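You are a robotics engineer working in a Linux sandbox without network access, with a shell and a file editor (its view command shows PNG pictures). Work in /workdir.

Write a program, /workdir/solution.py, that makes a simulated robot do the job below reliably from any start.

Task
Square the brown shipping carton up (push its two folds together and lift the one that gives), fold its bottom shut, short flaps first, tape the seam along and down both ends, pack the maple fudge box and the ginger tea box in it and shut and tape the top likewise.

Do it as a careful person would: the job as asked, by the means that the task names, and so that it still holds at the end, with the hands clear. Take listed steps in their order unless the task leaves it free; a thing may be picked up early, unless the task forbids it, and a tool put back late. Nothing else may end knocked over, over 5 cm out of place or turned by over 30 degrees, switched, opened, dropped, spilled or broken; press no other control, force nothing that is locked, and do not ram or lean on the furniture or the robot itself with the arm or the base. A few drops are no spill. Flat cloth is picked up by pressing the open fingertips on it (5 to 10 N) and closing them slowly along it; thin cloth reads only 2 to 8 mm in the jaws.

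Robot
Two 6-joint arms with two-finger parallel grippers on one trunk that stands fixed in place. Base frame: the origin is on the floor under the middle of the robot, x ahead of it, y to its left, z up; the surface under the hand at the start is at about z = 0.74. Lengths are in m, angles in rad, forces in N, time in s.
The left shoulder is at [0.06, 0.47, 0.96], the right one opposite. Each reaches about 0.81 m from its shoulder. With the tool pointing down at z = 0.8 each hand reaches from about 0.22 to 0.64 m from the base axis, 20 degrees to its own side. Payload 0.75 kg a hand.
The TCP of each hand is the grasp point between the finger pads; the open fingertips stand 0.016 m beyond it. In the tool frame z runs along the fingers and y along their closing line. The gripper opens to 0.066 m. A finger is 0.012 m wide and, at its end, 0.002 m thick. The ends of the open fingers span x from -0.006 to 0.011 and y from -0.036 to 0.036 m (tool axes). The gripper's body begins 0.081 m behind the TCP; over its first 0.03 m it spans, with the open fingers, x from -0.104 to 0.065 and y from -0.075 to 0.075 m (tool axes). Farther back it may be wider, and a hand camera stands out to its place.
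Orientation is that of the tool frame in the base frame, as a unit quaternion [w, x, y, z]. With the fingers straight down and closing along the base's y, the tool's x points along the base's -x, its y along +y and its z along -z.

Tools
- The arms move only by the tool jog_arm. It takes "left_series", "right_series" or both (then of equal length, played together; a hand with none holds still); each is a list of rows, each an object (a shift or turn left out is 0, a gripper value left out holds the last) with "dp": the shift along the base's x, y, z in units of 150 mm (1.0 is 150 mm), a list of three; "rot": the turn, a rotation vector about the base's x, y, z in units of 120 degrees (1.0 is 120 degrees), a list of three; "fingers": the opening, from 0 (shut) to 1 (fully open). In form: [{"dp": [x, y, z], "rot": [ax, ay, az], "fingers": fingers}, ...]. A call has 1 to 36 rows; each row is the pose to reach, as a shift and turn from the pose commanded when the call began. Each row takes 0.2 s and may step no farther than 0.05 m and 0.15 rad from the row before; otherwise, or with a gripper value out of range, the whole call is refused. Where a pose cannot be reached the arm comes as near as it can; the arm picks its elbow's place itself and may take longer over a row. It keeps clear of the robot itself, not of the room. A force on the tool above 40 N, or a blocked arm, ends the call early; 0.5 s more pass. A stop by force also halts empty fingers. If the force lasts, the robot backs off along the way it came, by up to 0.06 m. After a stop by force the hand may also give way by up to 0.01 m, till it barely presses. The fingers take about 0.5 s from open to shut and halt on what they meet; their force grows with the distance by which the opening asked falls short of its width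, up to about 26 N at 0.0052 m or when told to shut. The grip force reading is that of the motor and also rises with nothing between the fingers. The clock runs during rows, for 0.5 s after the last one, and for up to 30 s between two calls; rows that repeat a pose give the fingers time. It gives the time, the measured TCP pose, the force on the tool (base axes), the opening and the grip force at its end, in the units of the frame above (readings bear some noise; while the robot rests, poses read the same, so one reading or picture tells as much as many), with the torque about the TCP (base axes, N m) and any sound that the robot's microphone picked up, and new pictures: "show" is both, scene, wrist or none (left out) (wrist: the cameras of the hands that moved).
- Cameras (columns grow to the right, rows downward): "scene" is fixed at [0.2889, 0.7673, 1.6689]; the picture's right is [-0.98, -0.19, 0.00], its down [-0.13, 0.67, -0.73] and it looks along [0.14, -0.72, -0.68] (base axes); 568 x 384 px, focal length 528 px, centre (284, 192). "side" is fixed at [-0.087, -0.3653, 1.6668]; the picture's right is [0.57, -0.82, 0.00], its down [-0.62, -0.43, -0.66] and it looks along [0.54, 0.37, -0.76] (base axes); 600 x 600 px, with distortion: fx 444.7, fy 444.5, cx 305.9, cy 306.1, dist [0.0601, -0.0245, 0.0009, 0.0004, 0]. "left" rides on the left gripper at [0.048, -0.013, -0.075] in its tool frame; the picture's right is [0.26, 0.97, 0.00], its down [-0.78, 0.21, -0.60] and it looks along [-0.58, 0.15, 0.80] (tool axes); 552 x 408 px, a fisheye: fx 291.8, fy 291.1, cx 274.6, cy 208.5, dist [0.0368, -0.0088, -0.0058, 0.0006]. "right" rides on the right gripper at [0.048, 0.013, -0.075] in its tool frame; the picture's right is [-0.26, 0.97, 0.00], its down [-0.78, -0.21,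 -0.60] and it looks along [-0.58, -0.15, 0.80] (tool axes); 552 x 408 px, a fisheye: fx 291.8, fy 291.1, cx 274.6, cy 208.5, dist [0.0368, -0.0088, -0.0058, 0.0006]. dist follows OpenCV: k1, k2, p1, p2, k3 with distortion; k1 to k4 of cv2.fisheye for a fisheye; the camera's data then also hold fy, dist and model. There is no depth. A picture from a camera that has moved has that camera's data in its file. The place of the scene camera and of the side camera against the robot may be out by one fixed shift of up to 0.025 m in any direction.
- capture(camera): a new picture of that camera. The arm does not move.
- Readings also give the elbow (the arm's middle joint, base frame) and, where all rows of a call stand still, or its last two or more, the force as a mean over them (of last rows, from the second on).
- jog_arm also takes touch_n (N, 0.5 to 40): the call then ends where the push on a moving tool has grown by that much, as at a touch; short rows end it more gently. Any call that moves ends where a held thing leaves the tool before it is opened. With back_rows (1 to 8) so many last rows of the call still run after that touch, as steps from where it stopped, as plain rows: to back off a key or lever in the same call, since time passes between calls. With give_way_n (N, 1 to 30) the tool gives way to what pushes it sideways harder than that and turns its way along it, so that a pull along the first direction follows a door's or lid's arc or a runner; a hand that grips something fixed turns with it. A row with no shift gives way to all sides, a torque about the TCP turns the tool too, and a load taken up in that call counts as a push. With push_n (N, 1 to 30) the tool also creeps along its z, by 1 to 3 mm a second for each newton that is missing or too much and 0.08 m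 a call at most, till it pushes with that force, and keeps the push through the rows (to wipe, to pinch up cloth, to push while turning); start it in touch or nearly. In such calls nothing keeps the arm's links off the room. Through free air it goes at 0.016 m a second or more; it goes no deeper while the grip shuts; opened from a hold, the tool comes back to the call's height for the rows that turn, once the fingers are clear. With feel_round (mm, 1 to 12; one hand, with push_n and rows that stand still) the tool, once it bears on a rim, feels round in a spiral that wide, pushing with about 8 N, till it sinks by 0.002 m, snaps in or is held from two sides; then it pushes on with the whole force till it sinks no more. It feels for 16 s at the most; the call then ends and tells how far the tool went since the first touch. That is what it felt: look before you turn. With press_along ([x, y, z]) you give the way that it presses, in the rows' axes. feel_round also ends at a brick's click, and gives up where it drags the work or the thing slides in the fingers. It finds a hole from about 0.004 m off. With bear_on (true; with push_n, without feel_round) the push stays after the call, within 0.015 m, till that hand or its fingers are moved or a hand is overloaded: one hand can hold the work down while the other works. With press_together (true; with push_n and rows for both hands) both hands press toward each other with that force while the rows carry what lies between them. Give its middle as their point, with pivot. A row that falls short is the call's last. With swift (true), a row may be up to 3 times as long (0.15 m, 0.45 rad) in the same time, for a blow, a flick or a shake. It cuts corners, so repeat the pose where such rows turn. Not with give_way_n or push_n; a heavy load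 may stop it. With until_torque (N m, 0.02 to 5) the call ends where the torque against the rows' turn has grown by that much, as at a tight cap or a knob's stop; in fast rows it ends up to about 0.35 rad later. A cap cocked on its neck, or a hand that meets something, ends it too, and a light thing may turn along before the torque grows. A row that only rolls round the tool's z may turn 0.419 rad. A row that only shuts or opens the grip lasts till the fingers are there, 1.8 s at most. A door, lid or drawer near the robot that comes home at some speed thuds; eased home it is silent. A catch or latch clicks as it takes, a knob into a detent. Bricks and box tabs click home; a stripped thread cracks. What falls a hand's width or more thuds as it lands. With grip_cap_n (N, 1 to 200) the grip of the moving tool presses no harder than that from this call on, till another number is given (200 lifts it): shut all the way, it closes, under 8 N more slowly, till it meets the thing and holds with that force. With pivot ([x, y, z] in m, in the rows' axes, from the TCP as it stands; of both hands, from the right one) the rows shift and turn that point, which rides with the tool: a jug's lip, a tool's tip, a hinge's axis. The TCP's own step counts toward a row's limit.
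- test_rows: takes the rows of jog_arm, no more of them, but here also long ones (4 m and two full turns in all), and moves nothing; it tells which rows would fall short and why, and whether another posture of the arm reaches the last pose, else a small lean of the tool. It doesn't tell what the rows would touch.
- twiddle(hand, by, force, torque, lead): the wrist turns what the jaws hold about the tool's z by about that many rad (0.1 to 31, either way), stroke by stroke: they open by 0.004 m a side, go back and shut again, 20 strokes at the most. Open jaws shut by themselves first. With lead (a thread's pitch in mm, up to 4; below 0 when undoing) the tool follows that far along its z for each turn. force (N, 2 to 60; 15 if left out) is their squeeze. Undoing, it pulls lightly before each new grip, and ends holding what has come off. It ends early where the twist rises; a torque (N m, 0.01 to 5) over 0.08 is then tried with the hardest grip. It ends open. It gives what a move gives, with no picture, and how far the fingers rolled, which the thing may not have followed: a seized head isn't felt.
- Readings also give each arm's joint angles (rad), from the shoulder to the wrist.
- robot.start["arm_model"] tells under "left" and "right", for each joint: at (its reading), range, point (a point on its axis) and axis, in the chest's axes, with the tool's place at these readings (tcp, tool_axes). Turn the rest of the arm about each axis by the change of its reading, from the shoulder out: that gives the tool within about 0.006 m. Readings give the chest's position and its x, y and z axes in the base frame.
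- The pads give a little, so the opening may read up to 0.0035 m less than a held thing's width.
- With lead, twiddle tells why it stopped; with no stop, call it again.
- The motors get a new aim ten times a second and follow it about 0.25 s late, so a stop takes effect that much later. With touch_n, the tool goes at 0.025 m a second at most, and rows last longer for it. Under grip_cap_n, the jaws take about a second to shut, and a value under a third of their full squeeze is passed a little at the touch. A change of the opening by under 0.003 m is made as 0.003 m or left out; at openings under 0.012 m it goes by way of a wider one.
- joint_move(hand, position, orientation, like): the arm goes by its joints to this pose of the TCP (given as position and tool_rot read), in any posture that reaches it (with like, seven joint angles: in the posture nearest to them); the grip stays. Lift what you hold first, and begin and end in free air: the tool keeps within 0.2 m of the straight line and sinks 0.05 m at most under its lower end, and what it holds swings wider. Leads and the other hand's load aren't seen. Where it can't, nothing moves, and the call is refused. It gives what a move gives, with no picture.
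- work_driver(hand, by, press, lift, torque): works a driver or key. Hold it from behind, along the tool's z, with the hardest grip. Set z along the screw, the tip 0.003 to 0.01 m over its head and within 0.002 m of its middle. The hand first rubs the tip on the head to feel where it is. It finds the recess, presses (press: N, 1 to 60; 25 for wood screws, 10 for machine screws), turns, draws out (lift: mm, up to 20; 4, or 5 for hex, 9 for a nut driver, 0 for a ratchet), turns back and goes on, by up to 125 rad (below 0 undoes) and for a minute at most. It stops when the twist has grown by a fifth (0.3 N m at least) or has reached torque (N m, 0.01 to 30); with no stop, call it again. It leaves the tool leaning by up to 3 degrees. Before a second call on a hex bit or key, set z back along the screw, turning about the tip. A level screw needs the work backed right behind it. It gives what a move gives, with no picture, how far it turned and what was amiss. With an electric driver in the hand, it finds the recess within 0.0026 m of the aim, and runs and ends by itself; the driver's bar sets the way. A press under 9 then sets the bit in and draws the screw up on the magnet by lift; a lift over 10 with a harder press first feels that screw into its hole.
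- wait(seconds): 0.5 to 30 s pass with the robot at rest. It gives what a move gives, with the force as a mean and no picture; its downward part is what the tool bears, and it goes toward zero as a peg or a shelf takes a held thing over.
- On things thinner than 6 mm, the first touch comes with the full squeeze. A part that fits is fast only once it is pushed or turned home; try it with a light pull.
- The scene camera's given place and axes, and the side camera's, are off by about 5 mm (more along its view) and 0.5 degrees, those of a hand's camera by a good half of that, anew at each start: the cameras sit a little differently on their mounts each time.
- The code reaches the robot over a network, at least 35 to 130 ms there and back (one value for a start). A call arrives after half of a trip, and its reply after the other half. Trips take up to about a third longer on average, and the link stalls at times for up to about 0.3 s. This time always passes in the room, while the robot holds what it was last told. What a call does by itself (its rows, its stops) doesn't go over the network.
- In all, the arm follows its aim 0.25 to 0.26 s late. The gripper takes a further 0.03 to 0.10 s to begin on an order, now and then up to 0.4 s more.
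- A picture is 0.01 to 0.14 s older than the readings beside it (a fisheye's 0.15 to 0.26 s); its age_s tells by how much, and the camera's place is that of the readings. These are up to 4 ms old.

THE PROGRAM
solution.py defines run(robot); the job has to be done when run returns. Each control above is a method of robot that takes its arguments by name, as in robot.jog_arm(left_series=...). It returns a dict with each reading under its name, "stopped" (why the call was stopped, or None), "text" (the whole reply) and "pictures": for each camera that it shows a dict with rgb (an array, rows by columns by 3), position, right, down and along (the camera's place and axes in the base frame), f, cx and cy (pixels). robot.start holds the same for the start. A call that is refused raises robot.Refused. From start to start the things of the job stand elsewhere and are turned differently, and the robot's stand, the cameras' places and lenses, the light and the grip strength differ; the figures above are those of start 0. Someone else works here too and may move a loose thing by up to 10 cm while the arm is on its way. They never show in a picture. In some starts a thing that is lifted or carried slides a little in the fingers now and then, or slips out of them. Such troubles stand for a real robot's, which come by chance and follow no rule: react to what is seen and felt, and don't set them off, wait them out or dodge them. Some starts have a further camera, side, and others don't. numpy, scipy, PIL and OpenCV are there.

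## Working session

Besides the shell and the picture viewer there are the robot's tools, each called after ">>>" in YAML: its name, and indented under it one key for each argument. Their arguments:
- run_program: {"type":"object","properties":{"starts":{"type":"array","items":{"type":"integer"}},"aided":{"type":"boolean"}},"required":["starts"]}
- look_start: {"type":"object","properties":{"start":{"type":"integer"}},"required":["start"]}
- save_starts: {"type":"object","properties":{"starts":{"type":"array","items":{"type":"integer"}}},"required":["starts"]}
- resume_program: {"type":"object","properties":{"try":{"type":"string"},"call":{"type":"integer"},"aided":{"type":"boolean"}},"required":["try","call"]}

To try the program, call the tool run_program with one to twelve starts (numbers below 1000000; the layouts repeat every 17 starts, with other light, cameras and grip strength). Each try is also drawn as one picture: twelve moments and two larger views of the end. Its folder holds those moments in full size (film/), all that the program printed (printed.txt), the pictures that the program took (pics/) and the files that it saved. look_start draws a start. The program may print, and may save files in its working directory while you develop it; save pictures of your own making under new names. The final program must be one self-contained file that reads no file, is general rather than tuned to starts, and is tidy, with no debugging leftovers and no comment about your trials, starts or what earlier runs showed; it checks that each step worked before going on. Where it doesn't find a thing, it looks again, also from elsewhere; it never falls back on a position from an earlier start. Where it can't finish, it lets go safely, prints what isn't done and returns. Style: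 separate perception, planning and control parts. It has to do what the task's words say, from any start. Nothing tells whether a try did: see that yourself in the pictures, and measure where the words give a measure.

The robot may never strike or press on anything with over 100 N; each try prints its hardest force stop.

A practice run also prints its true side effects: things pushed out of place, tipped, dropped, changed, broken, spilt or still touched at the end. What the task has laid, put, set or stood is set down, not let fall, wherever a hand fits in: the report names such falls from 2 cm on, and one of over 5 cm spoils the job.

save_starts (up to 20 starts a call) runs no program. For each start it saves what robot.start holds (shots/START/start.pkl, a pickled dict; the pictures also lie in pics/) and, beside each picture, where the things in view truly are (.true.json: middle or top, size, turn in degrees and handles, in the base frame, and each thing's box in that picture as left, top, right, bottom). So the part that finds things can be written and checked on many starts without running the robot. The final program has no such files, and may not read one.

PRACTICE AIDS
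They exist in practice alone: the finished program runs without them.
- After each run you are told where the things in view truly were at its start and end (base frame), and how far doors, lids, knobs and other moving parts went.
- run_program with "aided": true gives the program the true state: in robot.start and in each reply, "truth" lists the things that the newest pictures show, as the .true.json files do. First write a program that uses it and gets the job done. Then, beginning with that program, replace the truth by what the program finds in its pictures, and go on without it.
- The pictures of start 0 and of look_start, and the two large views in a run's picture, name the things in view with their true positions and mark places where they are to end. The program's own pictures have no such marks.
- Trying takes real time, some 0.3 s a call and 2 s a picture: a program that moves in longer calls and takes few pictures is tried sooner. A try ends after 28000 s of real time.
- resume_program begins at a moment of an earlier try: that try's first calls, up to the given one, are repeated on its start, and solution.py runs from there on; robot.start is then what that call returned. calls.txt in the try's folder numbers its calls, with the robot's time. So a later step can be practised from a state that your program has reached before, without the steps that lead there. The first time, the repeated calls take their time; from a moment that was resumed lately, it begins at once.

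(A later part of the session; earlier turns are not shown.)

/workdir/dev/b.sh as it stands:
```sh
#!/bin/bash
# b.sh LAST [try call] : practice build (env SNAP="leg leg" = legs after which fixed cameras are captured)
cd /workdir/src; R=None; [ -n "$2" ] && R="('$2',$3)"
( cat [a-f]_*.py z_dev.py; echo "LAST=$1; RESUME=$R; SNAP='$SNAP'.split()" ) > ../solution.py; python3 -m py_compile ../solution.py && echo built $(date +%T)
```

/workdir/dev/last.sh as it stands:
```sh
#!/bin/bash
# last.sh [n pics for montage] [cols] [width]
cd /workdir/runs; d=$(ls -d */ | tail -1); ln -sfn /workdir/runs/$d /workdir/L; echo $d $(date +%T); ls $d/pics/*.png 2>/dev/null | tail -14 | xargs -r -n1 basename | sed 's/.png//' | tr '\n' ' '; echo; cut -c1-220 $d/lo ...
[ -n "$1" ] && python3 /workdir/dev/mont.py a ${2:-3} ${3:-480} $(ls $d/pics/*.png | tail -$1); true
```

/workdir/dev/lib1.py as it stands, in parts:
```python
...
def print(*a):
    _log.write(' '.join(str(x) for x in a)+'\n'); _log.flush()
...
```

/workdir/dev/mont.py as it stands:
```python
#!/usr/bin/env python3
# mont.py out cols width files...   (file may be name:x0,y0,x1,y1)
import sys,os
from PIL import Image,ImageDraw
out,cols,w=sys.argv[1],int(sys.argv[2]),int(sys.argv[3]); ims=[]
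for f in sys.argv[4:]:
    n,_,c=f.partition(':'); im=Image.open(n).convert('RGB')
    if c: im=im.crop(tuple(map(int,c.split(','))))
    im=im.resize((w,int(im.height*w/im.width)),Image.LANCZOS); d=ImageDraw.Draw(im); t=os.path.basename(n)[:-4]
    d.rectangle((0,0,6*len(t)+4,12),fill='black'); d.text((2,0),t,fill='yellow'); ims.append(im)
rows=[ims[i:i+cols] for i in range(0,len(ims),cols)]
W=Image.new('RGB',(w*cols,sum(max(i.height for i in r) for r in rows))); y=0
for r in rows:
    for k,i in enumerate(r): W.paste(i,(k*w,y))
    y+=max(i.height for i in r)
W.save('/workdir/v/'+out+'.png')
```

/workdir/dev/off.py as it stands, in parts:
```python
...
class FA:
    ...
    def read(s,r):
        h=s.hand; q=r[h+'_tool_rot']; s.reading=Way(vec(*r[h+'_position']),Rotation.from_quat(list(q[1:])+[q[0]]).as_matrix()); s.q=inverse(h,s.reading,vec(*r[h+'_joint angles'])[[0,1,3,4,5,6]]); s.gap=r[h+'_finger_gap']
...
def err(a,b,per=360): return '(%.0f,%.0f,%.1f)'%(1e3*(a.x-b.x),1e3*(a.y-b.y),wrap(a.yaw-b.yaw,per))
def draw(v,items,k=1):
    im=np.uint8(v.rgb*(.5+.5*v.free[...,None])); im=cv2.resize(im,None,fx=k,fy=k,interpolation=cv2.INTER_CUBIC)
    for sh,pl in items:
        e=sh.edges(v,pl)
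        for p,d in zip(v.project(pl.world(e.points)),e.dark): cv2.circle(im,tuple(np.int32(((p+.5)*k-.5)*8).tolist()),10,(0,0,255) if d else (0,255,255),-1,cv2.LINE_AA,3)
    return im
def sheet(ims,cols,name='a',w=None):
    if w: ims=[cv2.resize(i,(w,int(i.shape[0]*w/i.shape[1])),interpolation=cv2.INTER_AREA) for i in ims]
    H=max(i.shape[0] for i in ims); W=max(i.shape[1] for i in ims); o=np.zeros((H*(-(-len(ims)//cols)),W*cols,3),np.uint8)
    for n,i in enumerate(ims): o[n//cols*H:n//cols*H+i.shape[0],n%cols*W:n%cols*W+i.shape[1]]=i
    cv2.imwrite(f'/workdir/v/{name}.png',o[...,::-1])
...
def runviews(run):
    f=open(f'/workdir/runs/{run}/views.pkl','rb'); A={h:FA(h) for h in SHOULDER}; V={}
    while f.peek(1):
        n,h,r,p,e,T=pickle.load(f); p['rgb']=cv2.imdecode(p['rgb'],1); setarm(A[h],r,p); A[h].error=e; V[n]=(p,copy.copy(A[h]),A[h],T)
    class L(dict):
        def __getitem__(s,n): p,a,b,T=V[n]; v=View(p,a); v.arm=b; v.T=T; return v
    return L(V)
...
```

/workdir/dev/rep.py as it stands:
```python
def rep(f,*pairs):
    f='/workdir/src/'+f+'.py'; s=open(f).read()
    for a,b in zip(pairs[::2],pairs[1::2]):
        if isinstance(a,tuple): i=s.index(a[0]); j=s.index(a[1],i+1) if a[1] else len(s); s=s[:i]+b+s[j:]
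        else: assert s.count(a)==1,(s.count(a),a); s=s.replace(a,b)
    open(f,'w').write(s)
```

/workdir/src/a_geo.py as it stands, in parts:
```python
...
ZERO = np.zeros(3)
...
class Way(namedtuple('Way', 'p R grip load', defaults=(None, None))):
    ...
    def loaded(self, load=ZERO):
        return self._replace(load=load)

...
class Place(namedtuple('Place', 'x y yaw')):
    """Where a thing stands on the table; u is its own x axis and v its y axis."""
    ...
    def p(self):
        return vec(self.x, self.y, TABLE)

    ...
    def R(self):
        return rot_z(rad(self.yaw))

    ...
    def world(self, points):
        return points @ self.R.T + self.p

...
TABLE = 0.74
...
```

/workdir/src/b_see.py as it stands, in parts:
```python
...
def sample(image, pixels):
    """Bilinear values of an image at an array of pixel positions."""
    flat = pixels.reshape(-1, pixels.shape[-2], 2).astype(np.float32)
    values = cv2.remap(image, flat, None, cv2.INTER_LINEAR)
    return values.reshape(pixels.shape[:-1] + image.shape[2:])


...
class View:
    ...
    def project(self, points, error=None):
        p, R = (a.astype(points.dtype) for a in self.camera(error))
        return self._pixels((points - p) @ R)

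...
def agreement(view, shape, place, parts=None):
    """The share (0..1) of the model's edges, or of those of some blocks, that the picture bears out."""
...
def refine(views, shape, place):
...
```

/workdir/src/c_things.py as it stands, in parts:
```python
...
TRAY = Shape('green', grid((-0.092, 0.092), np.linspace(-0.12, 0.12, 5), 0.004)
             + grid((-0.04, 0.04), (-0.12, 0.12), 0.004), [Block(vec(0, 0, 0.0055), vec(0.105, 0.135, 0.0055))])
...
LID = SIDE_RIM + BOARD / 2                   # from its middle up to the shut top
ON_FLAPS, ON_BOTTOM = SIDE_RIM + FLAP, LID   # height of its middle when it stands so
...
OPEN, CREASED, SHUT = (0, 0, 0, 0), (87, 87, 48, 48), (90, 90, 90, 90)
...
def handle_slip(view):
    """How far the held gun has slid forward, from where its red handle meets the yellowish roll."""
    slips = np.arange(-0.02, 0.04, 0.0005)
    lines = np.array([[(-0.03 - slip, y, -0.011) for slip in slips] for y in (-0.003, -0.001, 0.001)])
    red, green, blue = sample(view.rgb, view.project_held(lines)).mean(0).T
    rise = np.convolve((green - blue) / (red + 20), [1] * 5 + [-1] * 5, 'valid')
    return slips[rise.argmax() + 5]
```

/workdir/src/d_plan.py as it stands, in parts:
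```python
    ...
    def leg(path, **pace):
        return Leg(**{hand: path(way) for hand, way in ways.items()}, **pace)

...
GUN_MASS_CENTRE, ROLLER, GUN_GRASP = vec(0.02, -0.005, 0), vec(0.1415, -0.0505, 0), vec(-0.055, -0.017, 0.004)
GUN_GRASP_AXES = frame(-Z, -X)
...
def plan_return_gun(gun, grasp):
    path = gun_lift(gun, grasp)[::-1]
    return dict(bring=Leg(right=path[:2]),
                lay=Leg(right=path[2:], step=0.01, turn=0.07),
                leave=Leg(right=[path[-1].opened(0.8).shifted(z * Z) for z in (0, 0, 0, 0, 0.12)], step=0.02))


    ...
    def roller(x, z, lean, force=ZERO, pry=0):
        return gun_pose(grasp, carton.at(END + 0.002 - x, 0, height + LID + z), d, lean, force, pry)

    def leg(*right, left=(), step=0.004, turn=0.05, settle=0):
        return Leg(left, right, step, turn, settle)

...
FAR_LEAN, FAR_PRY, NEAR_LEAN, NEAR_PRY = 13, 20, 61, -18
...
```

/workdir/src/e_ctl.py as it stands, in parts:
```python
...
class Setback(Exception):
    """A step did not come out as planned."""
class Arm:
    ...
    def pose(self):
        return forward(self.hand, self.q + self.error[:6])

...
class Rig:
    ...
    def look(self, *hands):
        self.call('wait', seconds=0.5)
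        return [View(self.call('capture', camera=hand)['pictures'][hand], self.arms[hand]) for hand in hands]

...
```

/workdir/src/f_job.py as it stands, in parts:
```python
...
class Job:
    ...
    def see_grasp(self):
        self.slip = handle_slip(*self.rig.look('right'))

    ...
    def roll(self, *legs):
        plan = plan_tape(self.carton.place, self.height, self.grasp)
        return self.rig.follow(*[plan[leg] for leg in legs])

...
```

View /workdir/v/a.png

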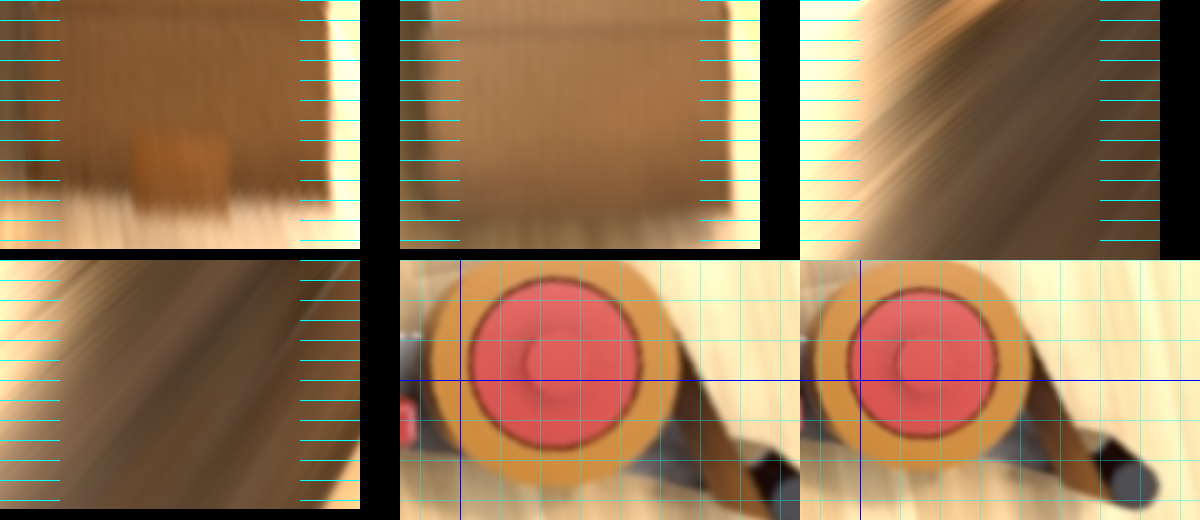

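```bash
cd /workdir/dev; python3 - <<'E'
from rep import rep
rep('d_plan',("        behind=leg(","        first_half=leg("),'''        behind=leg(roller(-0.026, 0.04, far + 5), roller(-0.023, -0.052, far), step=0.015, settle=2),
        far_press=leg(roller(-0.012, -0.052, far, -3 * d), roller(-0.012, -0.052, far, -6 * d, FAR_PRY),
                      left=[wedge, wedge.loaded(13 * Z + 3 * d)], step=0.003),
        far_wall=leg(roller(-0.012, -0.007, far, -6 * d, FAR_PRY)),
        far_ease=leg(roller(-0.012, -0.007, far, -2.5 * d), left=[wedge]),
        far_edge=leg(roller(-0.012, 0.02, far, -1.5 * d), roller(0.008, 0.019, far), roller(0.008, 0.012, far, 6 * Z),
                     roller(0.02, 0.012, 10, 7 * Z)),
''',"FAR_LEAN, FAR_PRY, NEAR_LEAN, NEAR_PRY = 20, 18,","FAR_LEAN, FAR_PRY, NEAR_LEAN, NEAR_PRY = 13, 20,")
rep('f_job',("    def see_grasp","    def roll("),'''    def see_grasp(self):
        self.slip = handle_slip(*self.rig.look('right'))

    def feel_grasp(self):
        """Correct the gun's seat in the fingers from the hand's height while the roller bears on the lid."""
        arm = self.rig.right
        up = GUN_GRASP_AXES @ arm.pose.R[2]
        above = arm.pose.p[2] + up @ (ROLLER - self.grasp) - (TABLE + self.height + LID + 0.012)
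        if abs(above) > 0.014 or norm((arm.pose.p - arm.aim.p)[:2]) > 0.011 or arm.gap > 0.0235:
            raise Setback('the roller does not run on the lid')
        self.felt = np.clip(self.felt + up * above, -0.012, 0.012)

    @property
    def grasp(self):
        return GUN_GRASP - self.slip * X + self.felt

''',"        self.height, self.flaps = ON_FLAPS, OPEN\n","        self.height, self.flaps = ON_FLAPS, OPEN\n        self.slip, self.felt = 0.0, ZERO\n",
"plan_return_gun(self.gun.place, self.grasp)","plan_return_gun(self.gun.place, self.grasp - self.felt)")
E
SNAP="far_press near_press near_wall" ./b.sh 9 059_start4 178
```

```text
built 19:22:10
```

>>> resume_program:
  try: "059_start4"
  call: 178
  aided: true

```text
start 4: the program ran to its end; ended at 402 s after 40 calls; force stops 0; side effects: parcel tray was pushed out of place; picture: runs/061_start4/film.png
truly, at the start (base frame, m): brown shipping carton middle [0.447, -0.125, 0.742], turned -91.0 degrees; maple fudge box middle [0.535, 0.16, 0.78], turned -136.0 degrees; brown shipping carton inside top [0.403, -0.124, 0.818], turned -91.0 degrees; ginger tea box middle [0.454, 0.244, 0.779], turned -136.0 degrees; treat tray middle [0.492, 0.204, 0.745], turned -136.0 degrees; brown shipping carton back bottom flap middle [0.355, -0.273, 0.751], turned to 0.0 degrees (shut 90.0, open 0.0); brown shipping carton front bottom flap middle [0.359, -0.123, 0.742], turned to 0.0 degrees (shut 90.0, open 0.0); brown shipping carton left bottom flap middle [0.363, -0.088, 0.748], turned to 0.0 degrees (shut 90.0, open 0.0); brown shipping carton right bottom flap middle [0.358, -0.308, 0.744], turned to -0.0 degrees (shut 90.0, open 0.0); brown shipping carton back wall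 middle [0.444, -0.275, 0.751], turned to 178.0 degrees (shut 90.0, open 0.0); brown shipping carton left wall middle [0.448, -0.09, 0.748], turned to 2.0 degrees (shut 90.0, open 0.0); brown shipping carton right wall middle [0.443, -0.311, 0.744], turned to 2.0 degrees (shut 90.0, open 0.0); brown shipping carton left top flap middle [0.533, -0.092, 0.748], turned to 0.0 degrees (shut 90.0, open 0.0); brown shipping carton back top flap middle [0.532, -0.277, 0.751], turned to 0.0 degrees (shut 90.0, open 0.0); brown shipping carton front top flap middle [0.536, -0.128, 0.742], turned to 0.0 degrees (shut 90.0, open 0.0); brown shipping carton right top flap middle [0.528, -0.312, 0.744], turned to -0.0 degrees (shut 90.0, open 0.0)
truly, at the end (base frame, m): brown shipping carton middle [0.428, -0.15, 0.866], turned -4.0 degrees; maple fudge box middle [0.497, 0.339, 0.78], turned -138.0 degrees; brown shipping carton inside top [0.433, -0.073, 0.911], turned -4.0 degrees; ginger tea box middle [0.419, 0.426, 0.779], turned -138.0 degrees; brown shipping carton front bottom flap middle [0.43, -0.112, 0.917], turned to 90.2 degrees (shut 90.0, open 0.0); brown shipping carton back bottom flap middle [0.438, -0.035, 0.917], turned to 90.3 degrees (shut 90.0, open 0.0); brown shipping carton left bottom flap middle [0.361, -0.069, 0.913], turned to 90.0 degrees (shut 90.0, open 0.0); brown shipping carton back wall middle [0.44, 0.003, 0.866], turned to 91.1 degrees (shut 90.0, open 0.0); brown shipping carton right bottom flap middle [0.508, -0.077, 0.913], turned to 90.0 degrees (shut 90.0, open 0.0); brown shipping carton left wall middle [0.323, -0.066, 0.866], turned to 88.9 degrees (shut 90.0, open 0.0); brown shipping carton front top flap middle [0.428, -0.149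, 0.778], turned to 1.4 degrees (shut 90.0, open 0.0); brown shipping carton back top flap middle [0.44, 0.003, 0.778], turned to 0.7 degrees (shut 90.0, open 0.0); brown shipping carton left top flap middle [0.323, -0.066, 0.782], turned to 0.0 degrees (shut 90.0, open 0.0); treat tray middle [0.456, 0.385, 0.745], turned -138.0 degrees
truly, parts that move: brown shipping carton back bottom flap turns from 90 (shut) to 0 (open) degrees: 0 at the start, 0 to 90.3 on the way, 90.3 at the end; brown shipping carton front bottom flap turns from 90 (shut) to 0 (open) degrees: 0 at the start, 0 to 90.3 on the way, 90.2 at the end; brown shipping carton left bottom flap turns from 90 (shut) to 0 (open) degrees: 0 at the start, 0 to 90 on the way, 90 at the end; brown shipping carton right bottom flap turns from 90 (shut) to 0 (open) degrees: -0 at the start, -0 to 90 on the way, 90 at the end; brown shipping carton back wall turns from 90 (shut) to 0 (open) degrees: 178 at the start, 91 to 178 on the way, 91.1 at the end; brown shipping carton left wall turns from 90 (shut) to 0 (open) degrees: 2 at the start, 2 to 89 on the way, 88.9 at the end; brown shipping carton right wall turns from 90 (shut) to 0 (open) degrees: 2 at the start, 2 to 89 on the way, 88.9 at the end; brown shipping carton left top flap turns from 90 (shut) to 0 (open) degrees: 0 at the start, 0 to 0 on the way, 0 at the end
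```

```bash
cd /workdir/dev; ./last.sh | sed 's/ b(90,90,90,90)//'; cd ../L; python3 ../../dev/mont.py a 3 480 $(ls pics/*scene.png | sed 's/$/:170,40,500,310/')
```

```text
061_start4/ 19:25:39
216_right 220_scene 224_right 238_scene 240_scene 246_right 256_left 257_right 
STEP 8 tape call 178 t 0
    182 behind r(0,0,0)g21.8 C(434,-76,866) az-4 w89 t(0,0,3,-1) slip(-8,3,7)(-1,0,0)
    ! 183 heard: rip
    184 far_press l(1,-1,2)g31.3 r(1,2,-3)g26.6 C(434,-76,866) az-4 w88 t(0,0,3,-1) slip(-13,19,7)(-1,0,0)
    ! 185 heard: rip, rip
    185 far_wall r(0,4,-7)g26.8  slip(-13,19,7)(-1,0,0)
    186 far_ease l(1,-1,2)g31.3 r(-4,8,-1)g21.8 C(434,-76,866) az-4 w88 t(0,0,4,-2) slip(-1,5,6)(-1,0,0)
    ! 189 heard: rip
    189 far_edge r(2,-1,-7)g21.8  slip(-1,4,6)(6,0,0)
    ! 190 heard: rip, rip
    190 first_half r(3,-2,0)g21.8  slip(-1,4,7)(-1,1,0)
    191 leave l(2,0,1)g30.2 C(434,-76,866) az-4 w88 t(0,0,3,-1) slip(-1,4,7)(-1,1,0)
    ! 192 heard: rip, rip, rip, rip
    192 second_half r(4,0,-4)g21.8 C(434,-74,866) az-4 w88 t(0,0,2,0) slip(0,6,7)(-1,1,0)
    197 press l(2,-1,1)g66.1  slip(0,6,7)(-3,3,0)
    ! 198 heard: rip
    198 near_edge r(2,0,1)g21.8  slip(2,4,8)(-3,3,0)
    ! 199 heard: rip
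    200 near_press l(-6,-8,1)g66.1 r(2,0,-1)g26.5  slip(9,-15,6)(-3,3,0)
    ! 201 heard: rip
    202 near_wall r(3,0,1)g26.6  slip(8,-15,6)(-3,3,0)
    203 near_ease l(1,-3,1)g66.1 r(3,0,-5)g25.7  slip(8,-12,6)(-3,3,0)
    ! 204 heard: snap
    204 tear r(3,-1,-2)g22.0  slip(6,1,7)(-3,3,0)
    205 leave r(-1,-1,1)g22.0  slip(9,1,5)(-3,3,0)
    206 leave l(3,2,0)g66.1 C(434,-74,866) az-4 w88 t(0,0,1,1) slip(9,1,5)(-3,3,0)
STEP 9 return_gun call 208 t 381
    209 bring r(0,0,-3)g22.0  slip(12,-2,4)(4,3,0)
    210 lay r(2,-1,-2)g21.8  slip(10,0,3)(4,3,0)
    211 leave r(-1,1,-6)g52.7  
  see w90 218 brown 0.03 (431,-72) -4.4 s0.56 
   check_carton 218 (0,0,0) -0.1 (62,51) (99,99,99,99)
STEP 10 turn_over call 218 t 402
```

View /workdir/v/a.png

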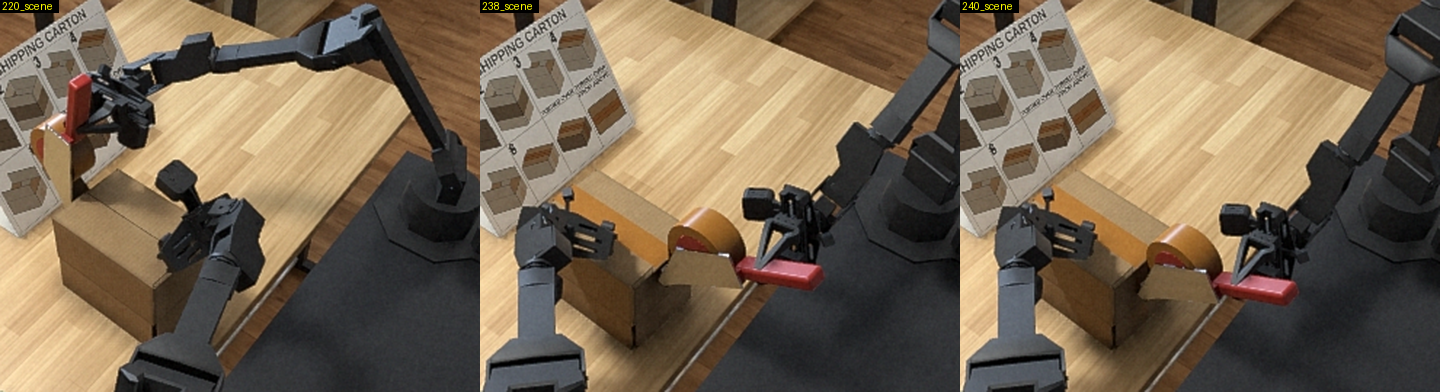

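```bash
cd /workdir/dev; cp -r ../src ../src_061; cat > sum.sh <<'E'
#!/bin/bash
# sum.sh [tail lines] [regex of lines to keep] : short digest of each try of the last run
cd /workdir/runs; p=$(ls -d */ | tail -1 | cut -d_ -f1); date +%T
for d in ${p}_*; do echo "== $d $(grep STEP $d/log.txt | tail -1)"; grep -E "${2:-posture|stopped|thud|out of reach|SETBACK}" $d/log.txt | cut -c1-170; if grep -q FAIL $d/log.txt; then echo ..; tail -${1:-6} $d/log.txt | sed 's/ b(90,90,90,90)//' | cut -c1-170; fi; done
E
chmod +x sum.sh; SNAP="far_press near_wall" ./b.sh 99
```

```text
built 19:28:38
```

>>> run_program:
  starts: [0,3,10,13]
  aided: true

```text
start 0: the program ran to its end; ended at 156 s after 109 calls; force stops 0; side effects: parcel tray was pushed out of place; parcel back is still touched; parcel left is still touched; picture: runs/062_start0/film.png
truly, at the start (base frame, m): brown shipping carton middle [0.501, -0.223, 0.742], turned -74.0 degrees; maple fudge box middle [0.574, 0.091, 0.78], turned -149.0 degrees; brown shipping carton inside top [0.458, -0.235, 0.818], turned -74.0 degrees; ginger tea box middle [0.514, 0.192, 0.779], turned -149.0 degrees; brown shipping carton left bottom flap middle [0.41, -0.212, 0.748], turned to 0.0 degrees (shut 90.0, open 0.0); brown shipping carton front bottom flap middle [0.416, -0.247, 0.742], turned to 0.0 degrees (shut 90.0, open 0.0); brown shipping carton back bottom flap middle [0.457, -0.391, 0.751], turned to 0.0 degrees (shut 90.0, open 0.0); brown shipping carton left wall middle [0.492, -0.189, 0.748], turned to 2.0 degrees (shut 90.0, open 0.0); brown shipping carton back wall middle [0.542, -0.367, 0.751], turned to 178.0 degrees (shut 90.0, open 0.0); brown shipping carton left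 top flap middle [0.574, -0.166, 0.748], turned to 0.0 degrees (shut 90.0, open 0.0); brown shipping carton front top flap middle [0.587, -0.199, 0.742], turned to 0.0 degrees (shut 90.0, open 0.0); brown shipping carton back top flap middle [0.628, -0.343, 0.751], turned to 0.0 degrees (shut 90.0, open 0.0); red tape gun middle [0.493, -0.568, 0.769], turned -5.0 degrees
truly, at the end (base frame, m): maple fudge box middle [0.494, 0.335, 0.78], turned -148.0 degrees; brown shipping carton inside top [0.333, -0.107, 0.818], turned -57.0 degrees; ginger tea box middle [0.432, 0.435, 0.779], turned -148.0 degrees; brown shipping carton back wall middle [0.452, -0.208, 0.751], turned to 178.0 degrees (shut 90.0, open 0.0); brown shipping carton left wall middle [0.351, -0.053, 0.748], turned to 2.0 degrees (shut 90.0, open 0.0); brown shipping carton left top flap middle [0.422, -0.006, 0.748], turned to 0.0 degrees (shut 90.0, open 0.0); brown shipping carton back top flap middle [0.527, -0.159, 0.751], turned to 0.0 degrees (shut 90.0, open 0.0); brown shipping carton front top flap middle [0.445, -0.034, 0.742], turned to 0.0 degrees (shut 90.0, open 0.0); brown shipping carton back bottom flap middle [0.378, -0.256, 0.751], turned to 0.0 degrees (shut 90.0, open 0.0); brown shipping carton left bottom flap middle [0.28, -0.099, 0.748], turned to 0.0 degrees (shut 90.0, open 0.0); brown shipping carton front bottom flap middle [0.296, -0.131, 0.742], turned to 0.0 degrees (shut 90.0, open 0.0); carton leaflet middle [0.822, -0.291, 0.873], turned -100.0 degrees; red tape gun middle [0.493, -0.568, 0.769], turned -5.0 degrees; treat tray middle [0.461, 0.388, 0.745], turned -148.0 degrees
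truly, parts that move: brown shipping carton left bottom flap turns from 90 (shut) to 0 (open) degrees: 0 at the start, 0 to 0 on the way, 0 at the end; brown shipping carton front bottom flap turns from 90 (shut) to 0 (open) degrees: 0 at the start, 0 to 0 on the way, 0 at the end; brown shipping carton back bottom flap turns from 90 (shut) to 0 (open) degrees: 0 at the start, 0 to 0 on the way, 0 at the end; brown shipping carton left wall turns from 90 (shut) to 0 (open) degrees: 2 at the start, 2 to 2 on the way, 2 at the end; brown shipping carton back wall turns from 90 (shut) to 0 (open) degrees: 178 at the start, 178 to 178 on the way, 178 at the end; brown shipping carton left top flap turns from 90 (shut) to 0 (open) degrees: 0 at the start, 0 to 0 on the way, 0 at the end; brown shipping carton front top flap turns from 90 (shut) to 0 (open) degrees: 0 at the start, 0 to 0 on the way, 0 at the end; brown shipping carton back top flap turns from 90 (shut) to 0 (open) degrees: 0 at the start, 0 to 0 on the way, 0 at the end

start 3: the program ran to its end; ended at 16 s after 16 calls; force stops 0; side effects: none; picture: runs/062_start3/film.png
truly, at the start (base frame, m): brown shipping carton middle [0.32, -0.175, 0.742], turned -90.0 degrees; maple fudge box middle [0.318, 0.099, 0.78], turned 122.0 degrees; brown shipping carton inside top [0.275, -0.175, 0.818], turned -90.0 degrees; ginger tea box middle [0.418, 0.161, 0.779], turned 122.0 degrees; treat tray middle [0.371, 0.132, 0.745], turned 122.0 degrees; brown shipping carton back top flap middle [0.409, -0.325, 0.751], turned to 0.0 degrees (shut 90.0, open 0.0); brown shipping carton back wall middle [0.32, -0.325, 0.751], turned to 178.0 degrees (shut 90.0, open 0.0); brown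 shipping carton front top flap middle [0.409, -0.175, 0.742], turned to 0.0 degrees (shut 90.0, open 0.0); brown shipping carton left top flap middle [0.405, -0.14, 0.748], turned to 0.0 degrees (shut 90.0, open 0.0); brown shipping carton left wall middle [0.32, -0.14, 0.748], turned to 2.0 degrees (shut 90.0, open 0.0); brown shipping carton right top flap middle [0.405, -0.36, 0.744], turned to -0.0 degrees (shut 90.0, open 0.0); brown shipping carton back bottom flap middle [0.231, -0.325, 0.751], turned to 0.0 degrees (shut 90.0, open 0.0); brown shipping carton front bottom flap middle [0.231, -0.175, 0.742], turned to 0.0 degrees (shut 90.0, open 0.0); brown shipping carton left bottom flap middle [0.235, -0.14, 0.748], turned to 0.0 degrees (shut 90.0, open 0.0); carton leaflet middle [0.66, -0.25, 0.873], turned -90.0 degrees; red tape gun middle [0.36, -0.57, 0.769], turned 0.0 degrees
truly, at the end (base frame, m): brown shipping carton middle [0.32, -0.175, 0.742], turned -90.0 degrees; maple fudge box middle [0.318, 0.099, 0.78], turned 122.0 degrees; brown shipping carton inside top [0.275, -0.175, 0.818], turned -90.0 degrees; ginger tea box middle [0.418, 0.161, 0.779], turned 122.0 degrees; brown shipping carton back wall middle [0.32, -0.325, 0.751], turned to 178.0 degrees (shut 90.0, open 0.0); brown shipping carton back top flap middle [0.409, -0.325, 0.751], turned to 0.0 degrees (shut 90.0, open 0.0); treat tray middle [0.371, 0.132, 0.745], turned 122.0 degrees; brown shipping carton right top flap middle [0.405, -0.36, 0.744], turned to -0.0 degrees (shut 90.0, open 0.0); brown shipping carton back bottom flap middle [0.231, -0.325, 0.751], turned to 0.0 degrees (shut 90.0, open 0.0); brown shipping carton front top flap middle [0.409, -0.175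, 0.742], turned to 0.0 degrees (shut 90.0, open 0.0); brown shipping carton left wall middle [0.32, -0.14, 0.748], turned to 2.0 degrees (shut 90.0, open 0.0); brown shipping carton left top flap middle [0.405, -0.14, 0.748], turned to 0.0 degrees (shut 90.0, open 0.0); brown shipping carton front bottom flap middle [0.231, -0.175, 0.742], turned to 0.0 degrees (shut 90.0, open 0.0); brown shipping carton left bottom flap middle [0.235, -0.14, 0.748], turned to 0.0 degrees (shut 90.0, open 0.0); carton leaflet middle [0.66, -0.25, 0.873], turned -90.0 degrees; red tape gun middle [0.36, -0.57, 0.769], turned 0.0 degrees
truly, parts that move: brown shipping carton back top flap turns from 90 (shut) to 0 (open) degrees: 0 at the start, 0 to 0 on the way, 0 at the end; brown shipping carton back wall turns from 90 (shut) to 0 (open) degrees: 178 at the start, 178 to 178 on the way, 178 at the end; brown shipping carton front top flap turns from 90 (shut) to 0 (open) degrees: 0 at the start, 0 to 0 on the way, 0 at the end; brown shipping carton left top flap turns from 90 (shut) to 0 (open) degrees: 0 at the start, 0 to 0 on the way, 0 at the end; brown shipping carton left wall turns from 90 (shut) to 0 (open) degrees: 2 at the start, 2 to 2 on the way, 2 at the end; brown shipping carton right top flap turns from 90 (shut) to 0 (open) degrees: -0 at the start, -0 to -0 on the way, -0 at the end; brown shipping carton back bottom flap turns from 90 (shut) to 0 (open) degrees: 0 at the start, 0 to 0 on the way, 0 at the end; brown shipping carton front bottom flap turns from 90 (shut) to 0 (open) degrees: 0 at the start, 0 to 0 on the way, 0 at the end

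start 10: the program ran to its end; ended at 103 s after 79 calls; force stops 0; side effects: none; picture: runs/062_start10/film.png
truly, at the start (base frame, m): brown shipping carton middle [0.43, -0.226, 0.742], turned -114.0 degrees; maple fudge box middle [0.549, 0.086, 0.78], turned -76.0 degrees; brown shipping carton inside top [0.389, -0.209, 0.818], turned -114.0 degrees; ginger tea box middle [0.435, 0.058, 0.779], turned -76.0 degrees; brown shipping carton back wall middle [0.37, -0.364, 0.751], turned to 178.0 degrees (shut 90.0, open 0.0); brown shipping carton back bottom flap middle [0.289, -0.328, 0.751], turned to 0.0 degrees (shut 90.0, open 0.0); brown shipping carton back top flap middle [0.452, -0.399, 0.751], turned to 0.0 degrees (shut 90.0, open 0.0); brown shipping carton left wall middle [0.444, -0.194, 0.748], turned to 2.0 degrees (shut 90.0, open 0.0); brown shipping carton front bottom flap middle [0.349, -0.191, 0.742], turned to 0.0 degrees (shut 90.0, open 0.0); brown shipping carton front top flap middle [0.511, -0.262, 0.742], turned to 0.0 degrees (shut 90.0, open 0.0); brown shipping carton left bottom flap middle [0.366, -0.16, 0.748], turned to 0.0 degrees (shut 90.0, open 0.0); brown shipping carton left top flap middle [0.522, -0.228, 0.748], turned to 0.0 degrees (shut 90.0, open 0.0); red tape gun middle [0.434, -0.577, 0.769], turned 4.0 degrees; carton leaflet middle [0.744, -0.366, 0.873], turned -92.0 degrees
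truly, at the end (base frame, m): brown shipping carton middle [0.43, -0.226, 0.742], turned -114.0 degrees; maple fudge box middle [0.549, 0.086, 0.78], turned -76.0 degrees; brown shipping carton inside top [0.389, -0.209, 0.818], turned -114.0 degrees; ginger tea box middle [0.435, 0.058, 0.779], turned -76.0 degrees; brown shipping carton back wall middle [0.37, -0.364, 0.751], turned to 178.0 degrees (shut 90.0, open 0.0); brown shipping carton back bottom flap middle [0.289, -0.328, 0.751], turned to 0.0 degrees (shut 90.0, open 0.0); brown shipping carton left wall middle [0.444, -0.194, 0.748], turned to 2.0 degrees (shut 90.0, open 0.0); brown shipping carton front bottom flap middle [0.349, -0.191, 0.742], turned to 0.0 degrees (shut 90.0, open 0.0); brown shipping carton left bottom flap middle [0.366, -0.16, 0.748], turned to 0.0 degrees (shut 90.0, open 0.0); brown shipping carton back top flap middle [0.452, -0.399, 0.751], turned to 0.0 degrees (shut 90.0, open 0.0); brown shipping carton front top flap middle [0.511, -0.262, 0.742], turned to 0.0 degrees (shut 90.0, open 0.0); brown shipping carton left top flap middle [0.522, -0.228, 0.748], turned to 0.0 degrees (shut 90.0, open 0.0); treat tray middle [0.489, 0.071, 0.745], turned -76.0 degrees
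truly, parts that move: brown shipping carton back wall turns from 90 (shut) to 0 (open) degrees: 178 at the start, 178 to 178 on the way, 178 at the end; brown shipping carton back bottom flap turns from 90 (shut) to 0 (open) degrees: 0 at the start, 0 to 0 on the way, 0 at the end; brown shipping carton back top flap turns from 90 (shut) to 0 (open) degrees: 0 at the start, 0 to 0 on the way, 0 at the end; brown shipping carton left wall turns from 90 (shut) to 0 (open) degrees: 2 at the start, 2 to 2 on the way, 2 at the end; brown shipping carton front bottom flap turns from 90 (shut) to 0 (open) degrees: 0 at the start, 0 to 0 on the way, 0 at the end; brown shipping carton front top flap turns from 90 (shut) to 0 (open) degrees: 0 at the start, 0 to 0 on the way, 0 at the end; brown shipping carton left bottom flap turns from 90 (shut) to 0 (open) degrees: 0 at the start, 0 to 0 on the way, 0 at the end; brown shipping carton left top flap turns from 90 (shut) to 0 (open) degrees: 0 at the start, 0 to 0 on the way, 0 at the end

start 13: the program ran to its end; ended at 451 s after 238 calls; force stops 0; side effects: parcel tray was pushed out of place; picture: runs/062_start13/film.png
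truly, at the start (base frame, m): maple fudge box middle [0.535, 0.144, 0.78], turned -147.0 degrees; brown shipping carton inside top [0.386, -0.143, 0.818], turned -59.0 degrees; ginger tea box middle [0.471, 0.242, 0.779], turned -147.0 degrees; brown shipping carton left bottom flap middle [0.334, -0.134, 0.748], turned to 0.0 degrees (shut 90.0, open 0.0); brown shipping carton front bottom flap middle [0.348, -0.166, 0.742], turned to 0.0 degrees (shut 90.0, open 0.0); brown shipping carton left wall middle [0.407, -0.09, 0.748], turned to 2.0 degrees (shut 90.0, open 0.0); brown shipping carton left top flap middle [0.48, -0.047, 0.748], turned to 0.0 degrees (shut 90.0, open 0.0); brown shipping carton back bottom flap middle [0.425, -0.295, 0.751], turned to 0.0 degrees (shut 90.0, open 0.0); brown shipping carton front top flap middle [0.501, -0.075, 0.742], turned to 0.0 degrees (shut 90.0, open 0.0); brown shipping carton back wall middle [0.502, -0.249, 0.751], turned to 178.0 degrees (shut 90.0, open 0.0); brown shipping carton right bottom flap middle [0.447, -0.323, 0.744], turned to -0.0 degrees (shut 90.0, open 0.0)
truly, at the end (base frame, m): brown shipping carton middle [0.421, -0.142, 0.866], turned -1.0 degrees; maple fudge box middle [0.492, 0.341, 0.78], turned -146.0 degrees; brown shipping carton inside top [0.423, -0.065, 0.911], turned -1.0 degrees; ginger tea box middle [0.427, 0.439, 0.779], turned -146.0 degrees; brown shipping carton back bottom flap middle [0.43, -0.026, 0.917], turned to 90.3 degrees (shut 90.0, open 0.0); brown shipping carton back wall middle [0.431, 0.012, 0.866], turned to 92.6 degrees (shut 90.0, open 0.0); brown shipping carton right bottom flap middle [0.5, -0.065, 0.913], turned to 90.0 degrees (shut 90.0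, open 0.0); brown shipping carton left bottom flap middle [0.352, -0.065, 0.913], turned to 90.0 degrees (shut 90.0, open 0.0); brown shipping carton front bottom flap middle [0.422, -0.103, 0.917], turned to 90.2 degrees (shut 90.0, open 0.0); brown shipping carton right wall middle [0.538, -0.068, 0.866], turned to 87.4 degrees (shut 90.0, open 0.0); brown shipping carton back top flap middle [0.431, 0.011, 0.778], turned to 1.1 degrees (shut 90.0, open 0.0); brown shipping carton left wall middle [0.314, -0.062, 0.866], turned to 87.4 degrees (shut 90.0, open 0.0); brown shipping carton right top flap middle [0.538, -0.068, 0.782], turned to -0.0 degrees (shut 90.0, open 0.0); brown shipping carton left top flap middle [0.314, -0.062, 0.782], turned to 0.0 degrees (shut 90.0, open 0.0); brown shipping carton front top flap middle [0.421, -0.141, 0.778], turned to 1.2 degrees (shut 90.0, open 0.0); treat tray middle [0.458, 0.393, 0.745], turned -146.0 degrees
truly, parts that move: brown shipping carton left bottom flap turns from 90 (shut) to 0 (open) degrees: 0 at the start, 0 to 93.5 on the way, 90 at the end; brown shipping carton front bottom flap turns from 90 (shut) to 0 (open) degrees: 0 at the start, 0 to 90.3 on the way, 90.2 at the end; brown shipping carton left wall turns from 90 (shut) to 0 (open) degrees: 2 at the start, 2 to 135 on the way, 87.4 at the end; brown shipping carton left top flap turns from 90 (shut) to 0 (open) degrees: 0 at the start, 0 to 0 on the way, 0 at the end; brown shipping carton back bottom flap turns from 90 (shut) to 0 (open) degrees: 0 at the start, -5.9 to 90.3 on the way, 90.3 at the end; brown shipping carton front top flap turns from 90 (shut) to 0 (open) degrees: 0 at the start, 0 to 3 on the way, 1.2 at the end; brown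 shipping carton back wall turns from 90 (shut) to 0 (open) degrees: 178 at the start, 45 to 178 on the way, 92.6 at the end; brown shipping carton right bottom flap turns from 90 (shut) to 0 (open) degrees: -0 at the start, -0 to 103 on the way, 90 at the end
```

```bash
cd /workdir/dev; ./sum.sh 12
```

```text
19:40:41
== 062_start0 STEP 2 align_carton call 79 t 108
  posture left (65,26,58,-8,75,-157) margin -1.00 reach 0.555
    ! 108 left hand out of reach, approached as far as the arm can: row 10 (row 10: joint 6 at its end (1 is at the shoulder); short by 0.004 m and 0.035 rad)
FAIL a move ended early (out of reach)
..
  see w90 84 brown 0.03 (524,-294) -74.2 s0.61 
   approach 89 (0,1,0) 0.0 (32) 
    90 press r(1,-1,1)g33.1  
    91 slide r(-2,3,2)g32.9 C(410,-137,746) az-43 w2 b(0,-99,0,0) t(0,-99,0,0) 
    92 leave r(0,1,-2)g32.9  
  see w90 99 brown 0.16 (412,-136) -42.9 s0.58 
  posture left (65,26,58,-8,75,-157) margin -1.00 reach 0.555
   approach 106 (0,0,0) -0.1 (9,25) 
    107 press l(1,1,1)g32.9 r(-2,0,1)g33.1  
    ! 108 left hand out of reach, approached as far as the arm can: row 10 (row 10: joint 6 at its end (1 is at the shoulder); short by 0.004 m and 0.035 rad)
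    108 slide l(0,0,0)g32.9 r(0,0,0)g32.7 C(411,-145,746) az-57 w2 b(0,-99,0,0) t(0,-99,0,0) 
FAIL a move ended early (out of reach)
== 062_start10 STEP 1 clear_tray call 58 t 68
  posture right (24,30,52,0,125,0) margin 0.00 reach 0.568
..
  posture right (24,30,52,0,125,0) margin 0.00 reach 0.568
  see w90 53 red 0.16 (435,-574) 4.6 s0.64 [('(434,-577)', 4.0)]
  see w90 58 white 0.22 (888,-317) -88.7 s0.35 [('(744,-366)', -92.0)]
  cal (6,2,3,-16,3,8) (4,-1,0) (-4,-5,0)
  cal (-8,1,-1,25,15,-34) (1,-2,1) (0,-1,0)
STEP 1 clear_tray call 58 t 68
   approach 64 (-7,-2,0) -1.2 (25) 
    65 pinch l(0,0,5)g0.0 C(400,-295,746) az-114 w2 b t(0,-99,0,0) 
    66 slide l(-1,-1,4)g0.0  
    67 leave l(-2,2,6)g26.0  
  see w90 78 green 0.26 (607,101) -75.8 s0.31 [('(489,71)', -76.0)]
FAIL the tray is not seen as it should be
== 062_start13 STEP 9 return_gun call 236 t 446
  posture left (56,33,47,1,78,177) margin -0.03 reach 0.577
    ! 237 stopped in row 16 (right hand): the held thing left the tool; the commanded pose is now the measured one
FAIL a move ended early (stopped in row 16 (right hand): the held thing left the tool; the commanded pose is now the measured one)
..
    227 near_press l(2,0,1)g65.7 r(3,1,1)g25.6  slip(7,-17,4)(6,1,0)
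    ! 228 heard: rip, rip
    230 near_wall r(2,1,3)g25.6  slip(7,-18,3)(6,1,0)
    231 near_ease l(-1,-3,1)g65.9 r(1,0,-5)g25.6  slip(7,-19,2)(6,1,0)
    ! 232 heard: snap
    232 tear r(1,-1,-3)g22.1  slip(10,-6,3)(6,1,0)
    233 leave r(0,0,1)g22.1  slip(11,-5,2)(6,1,0)
    234 leave l(2,1,1)g65.9 C(426,-65,866) az-2 w87 t(0,0,1,1) slip(10,-4,1)(6,1,0)
STEP 9 return_gun call 236 t 446
    ! 237 stopped in row 16 (right hand): the held thing left the tool; the commanded pose is now the measured one
    237 bring r(0,0,0)g0.0  
FAIL a move ended early (stopped in row 16 (right hand): the held thing left the tool; the commanded pose is now the measured one)
== 062_start3 STEP 0 survey call 0 t 0
  posture right (41,30,52,0,130,0) margin -0.08 reach 0.568
..
STEP 0 survey call 0 t 0
  posture right (41,30,52,0,130,0) margin -0.08 reach 0.568
FAIL the robot refused a move (it found no way there; nothing moved)
```

```bash
cd /workdir/dev
cat > g3.py <<'E'
exec(open('off.py').read())
V=runviews('062_start10'); print(list(V.keys())); ims=[]
T=Place(.489,.071,-76)
for n in V.keys():
    v=V[n]
    if v.arm.hand=='left' and n>30 or n in(57,):
        p=refine([v],TRAY,T); print(n,err(p,T),'%.2f'%agreement(v,TRAY,p),np.round(np.median(sample(v.hsv,v.project(T.world(TRAY.spots))[None])[0],0),2))
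        if n in(38,57,58,64,72,78): ims.append(draw(v,[(TRAY,T)]))
sheet(ims,3,w=480)
E
python3 g3.py; cd ../runs/062_start13; python3 ../../dev/mont.py b 3 480 $(ls film/*.png | tail -3 | head -1) $(ls pics/*.png | tail -2)
```

```text
[3, 6, 10, 13, 17, 20, 23, 26, 29, 32, 35, 38, 41, 44, 47, 50, 53, 57, 58, 64, 72, 75, 78]
35 (-1,2,-1.3) 0.53 [117.24   0.17   0.66]
38 (0,3,1.1) 0.66 [116.66   0.16   0.76]
41 (-8,2,-0.1) 0.84 [103.69   0.18   0.7 ]
44 (0,-1,0.1) 0.51 [115.76   0.22   0.68]
47 (-9,2,-0.0) 0.77 [110.94   0.18   0.68]
50 (-8,1,0.1) 0.83 [115.05   0.22   0.69]
57 (-2,3,0.2) 0.70 [117.93   0.26   0.51]
58 (-9,3,0.0) 0.63 [0. 0. 0.]
64 (55,15,0.2) 0.30 [27.29  0.17  0.26]
72 (-2,0,0.1) 0.51 [72.65  0.26  0.43]
75 (-6,-2,0.2) 0.56 [41.26  0.29  0.43]
78 (-7,-1,-0.1) 0.58 [39.32  0.21  0.65]
```

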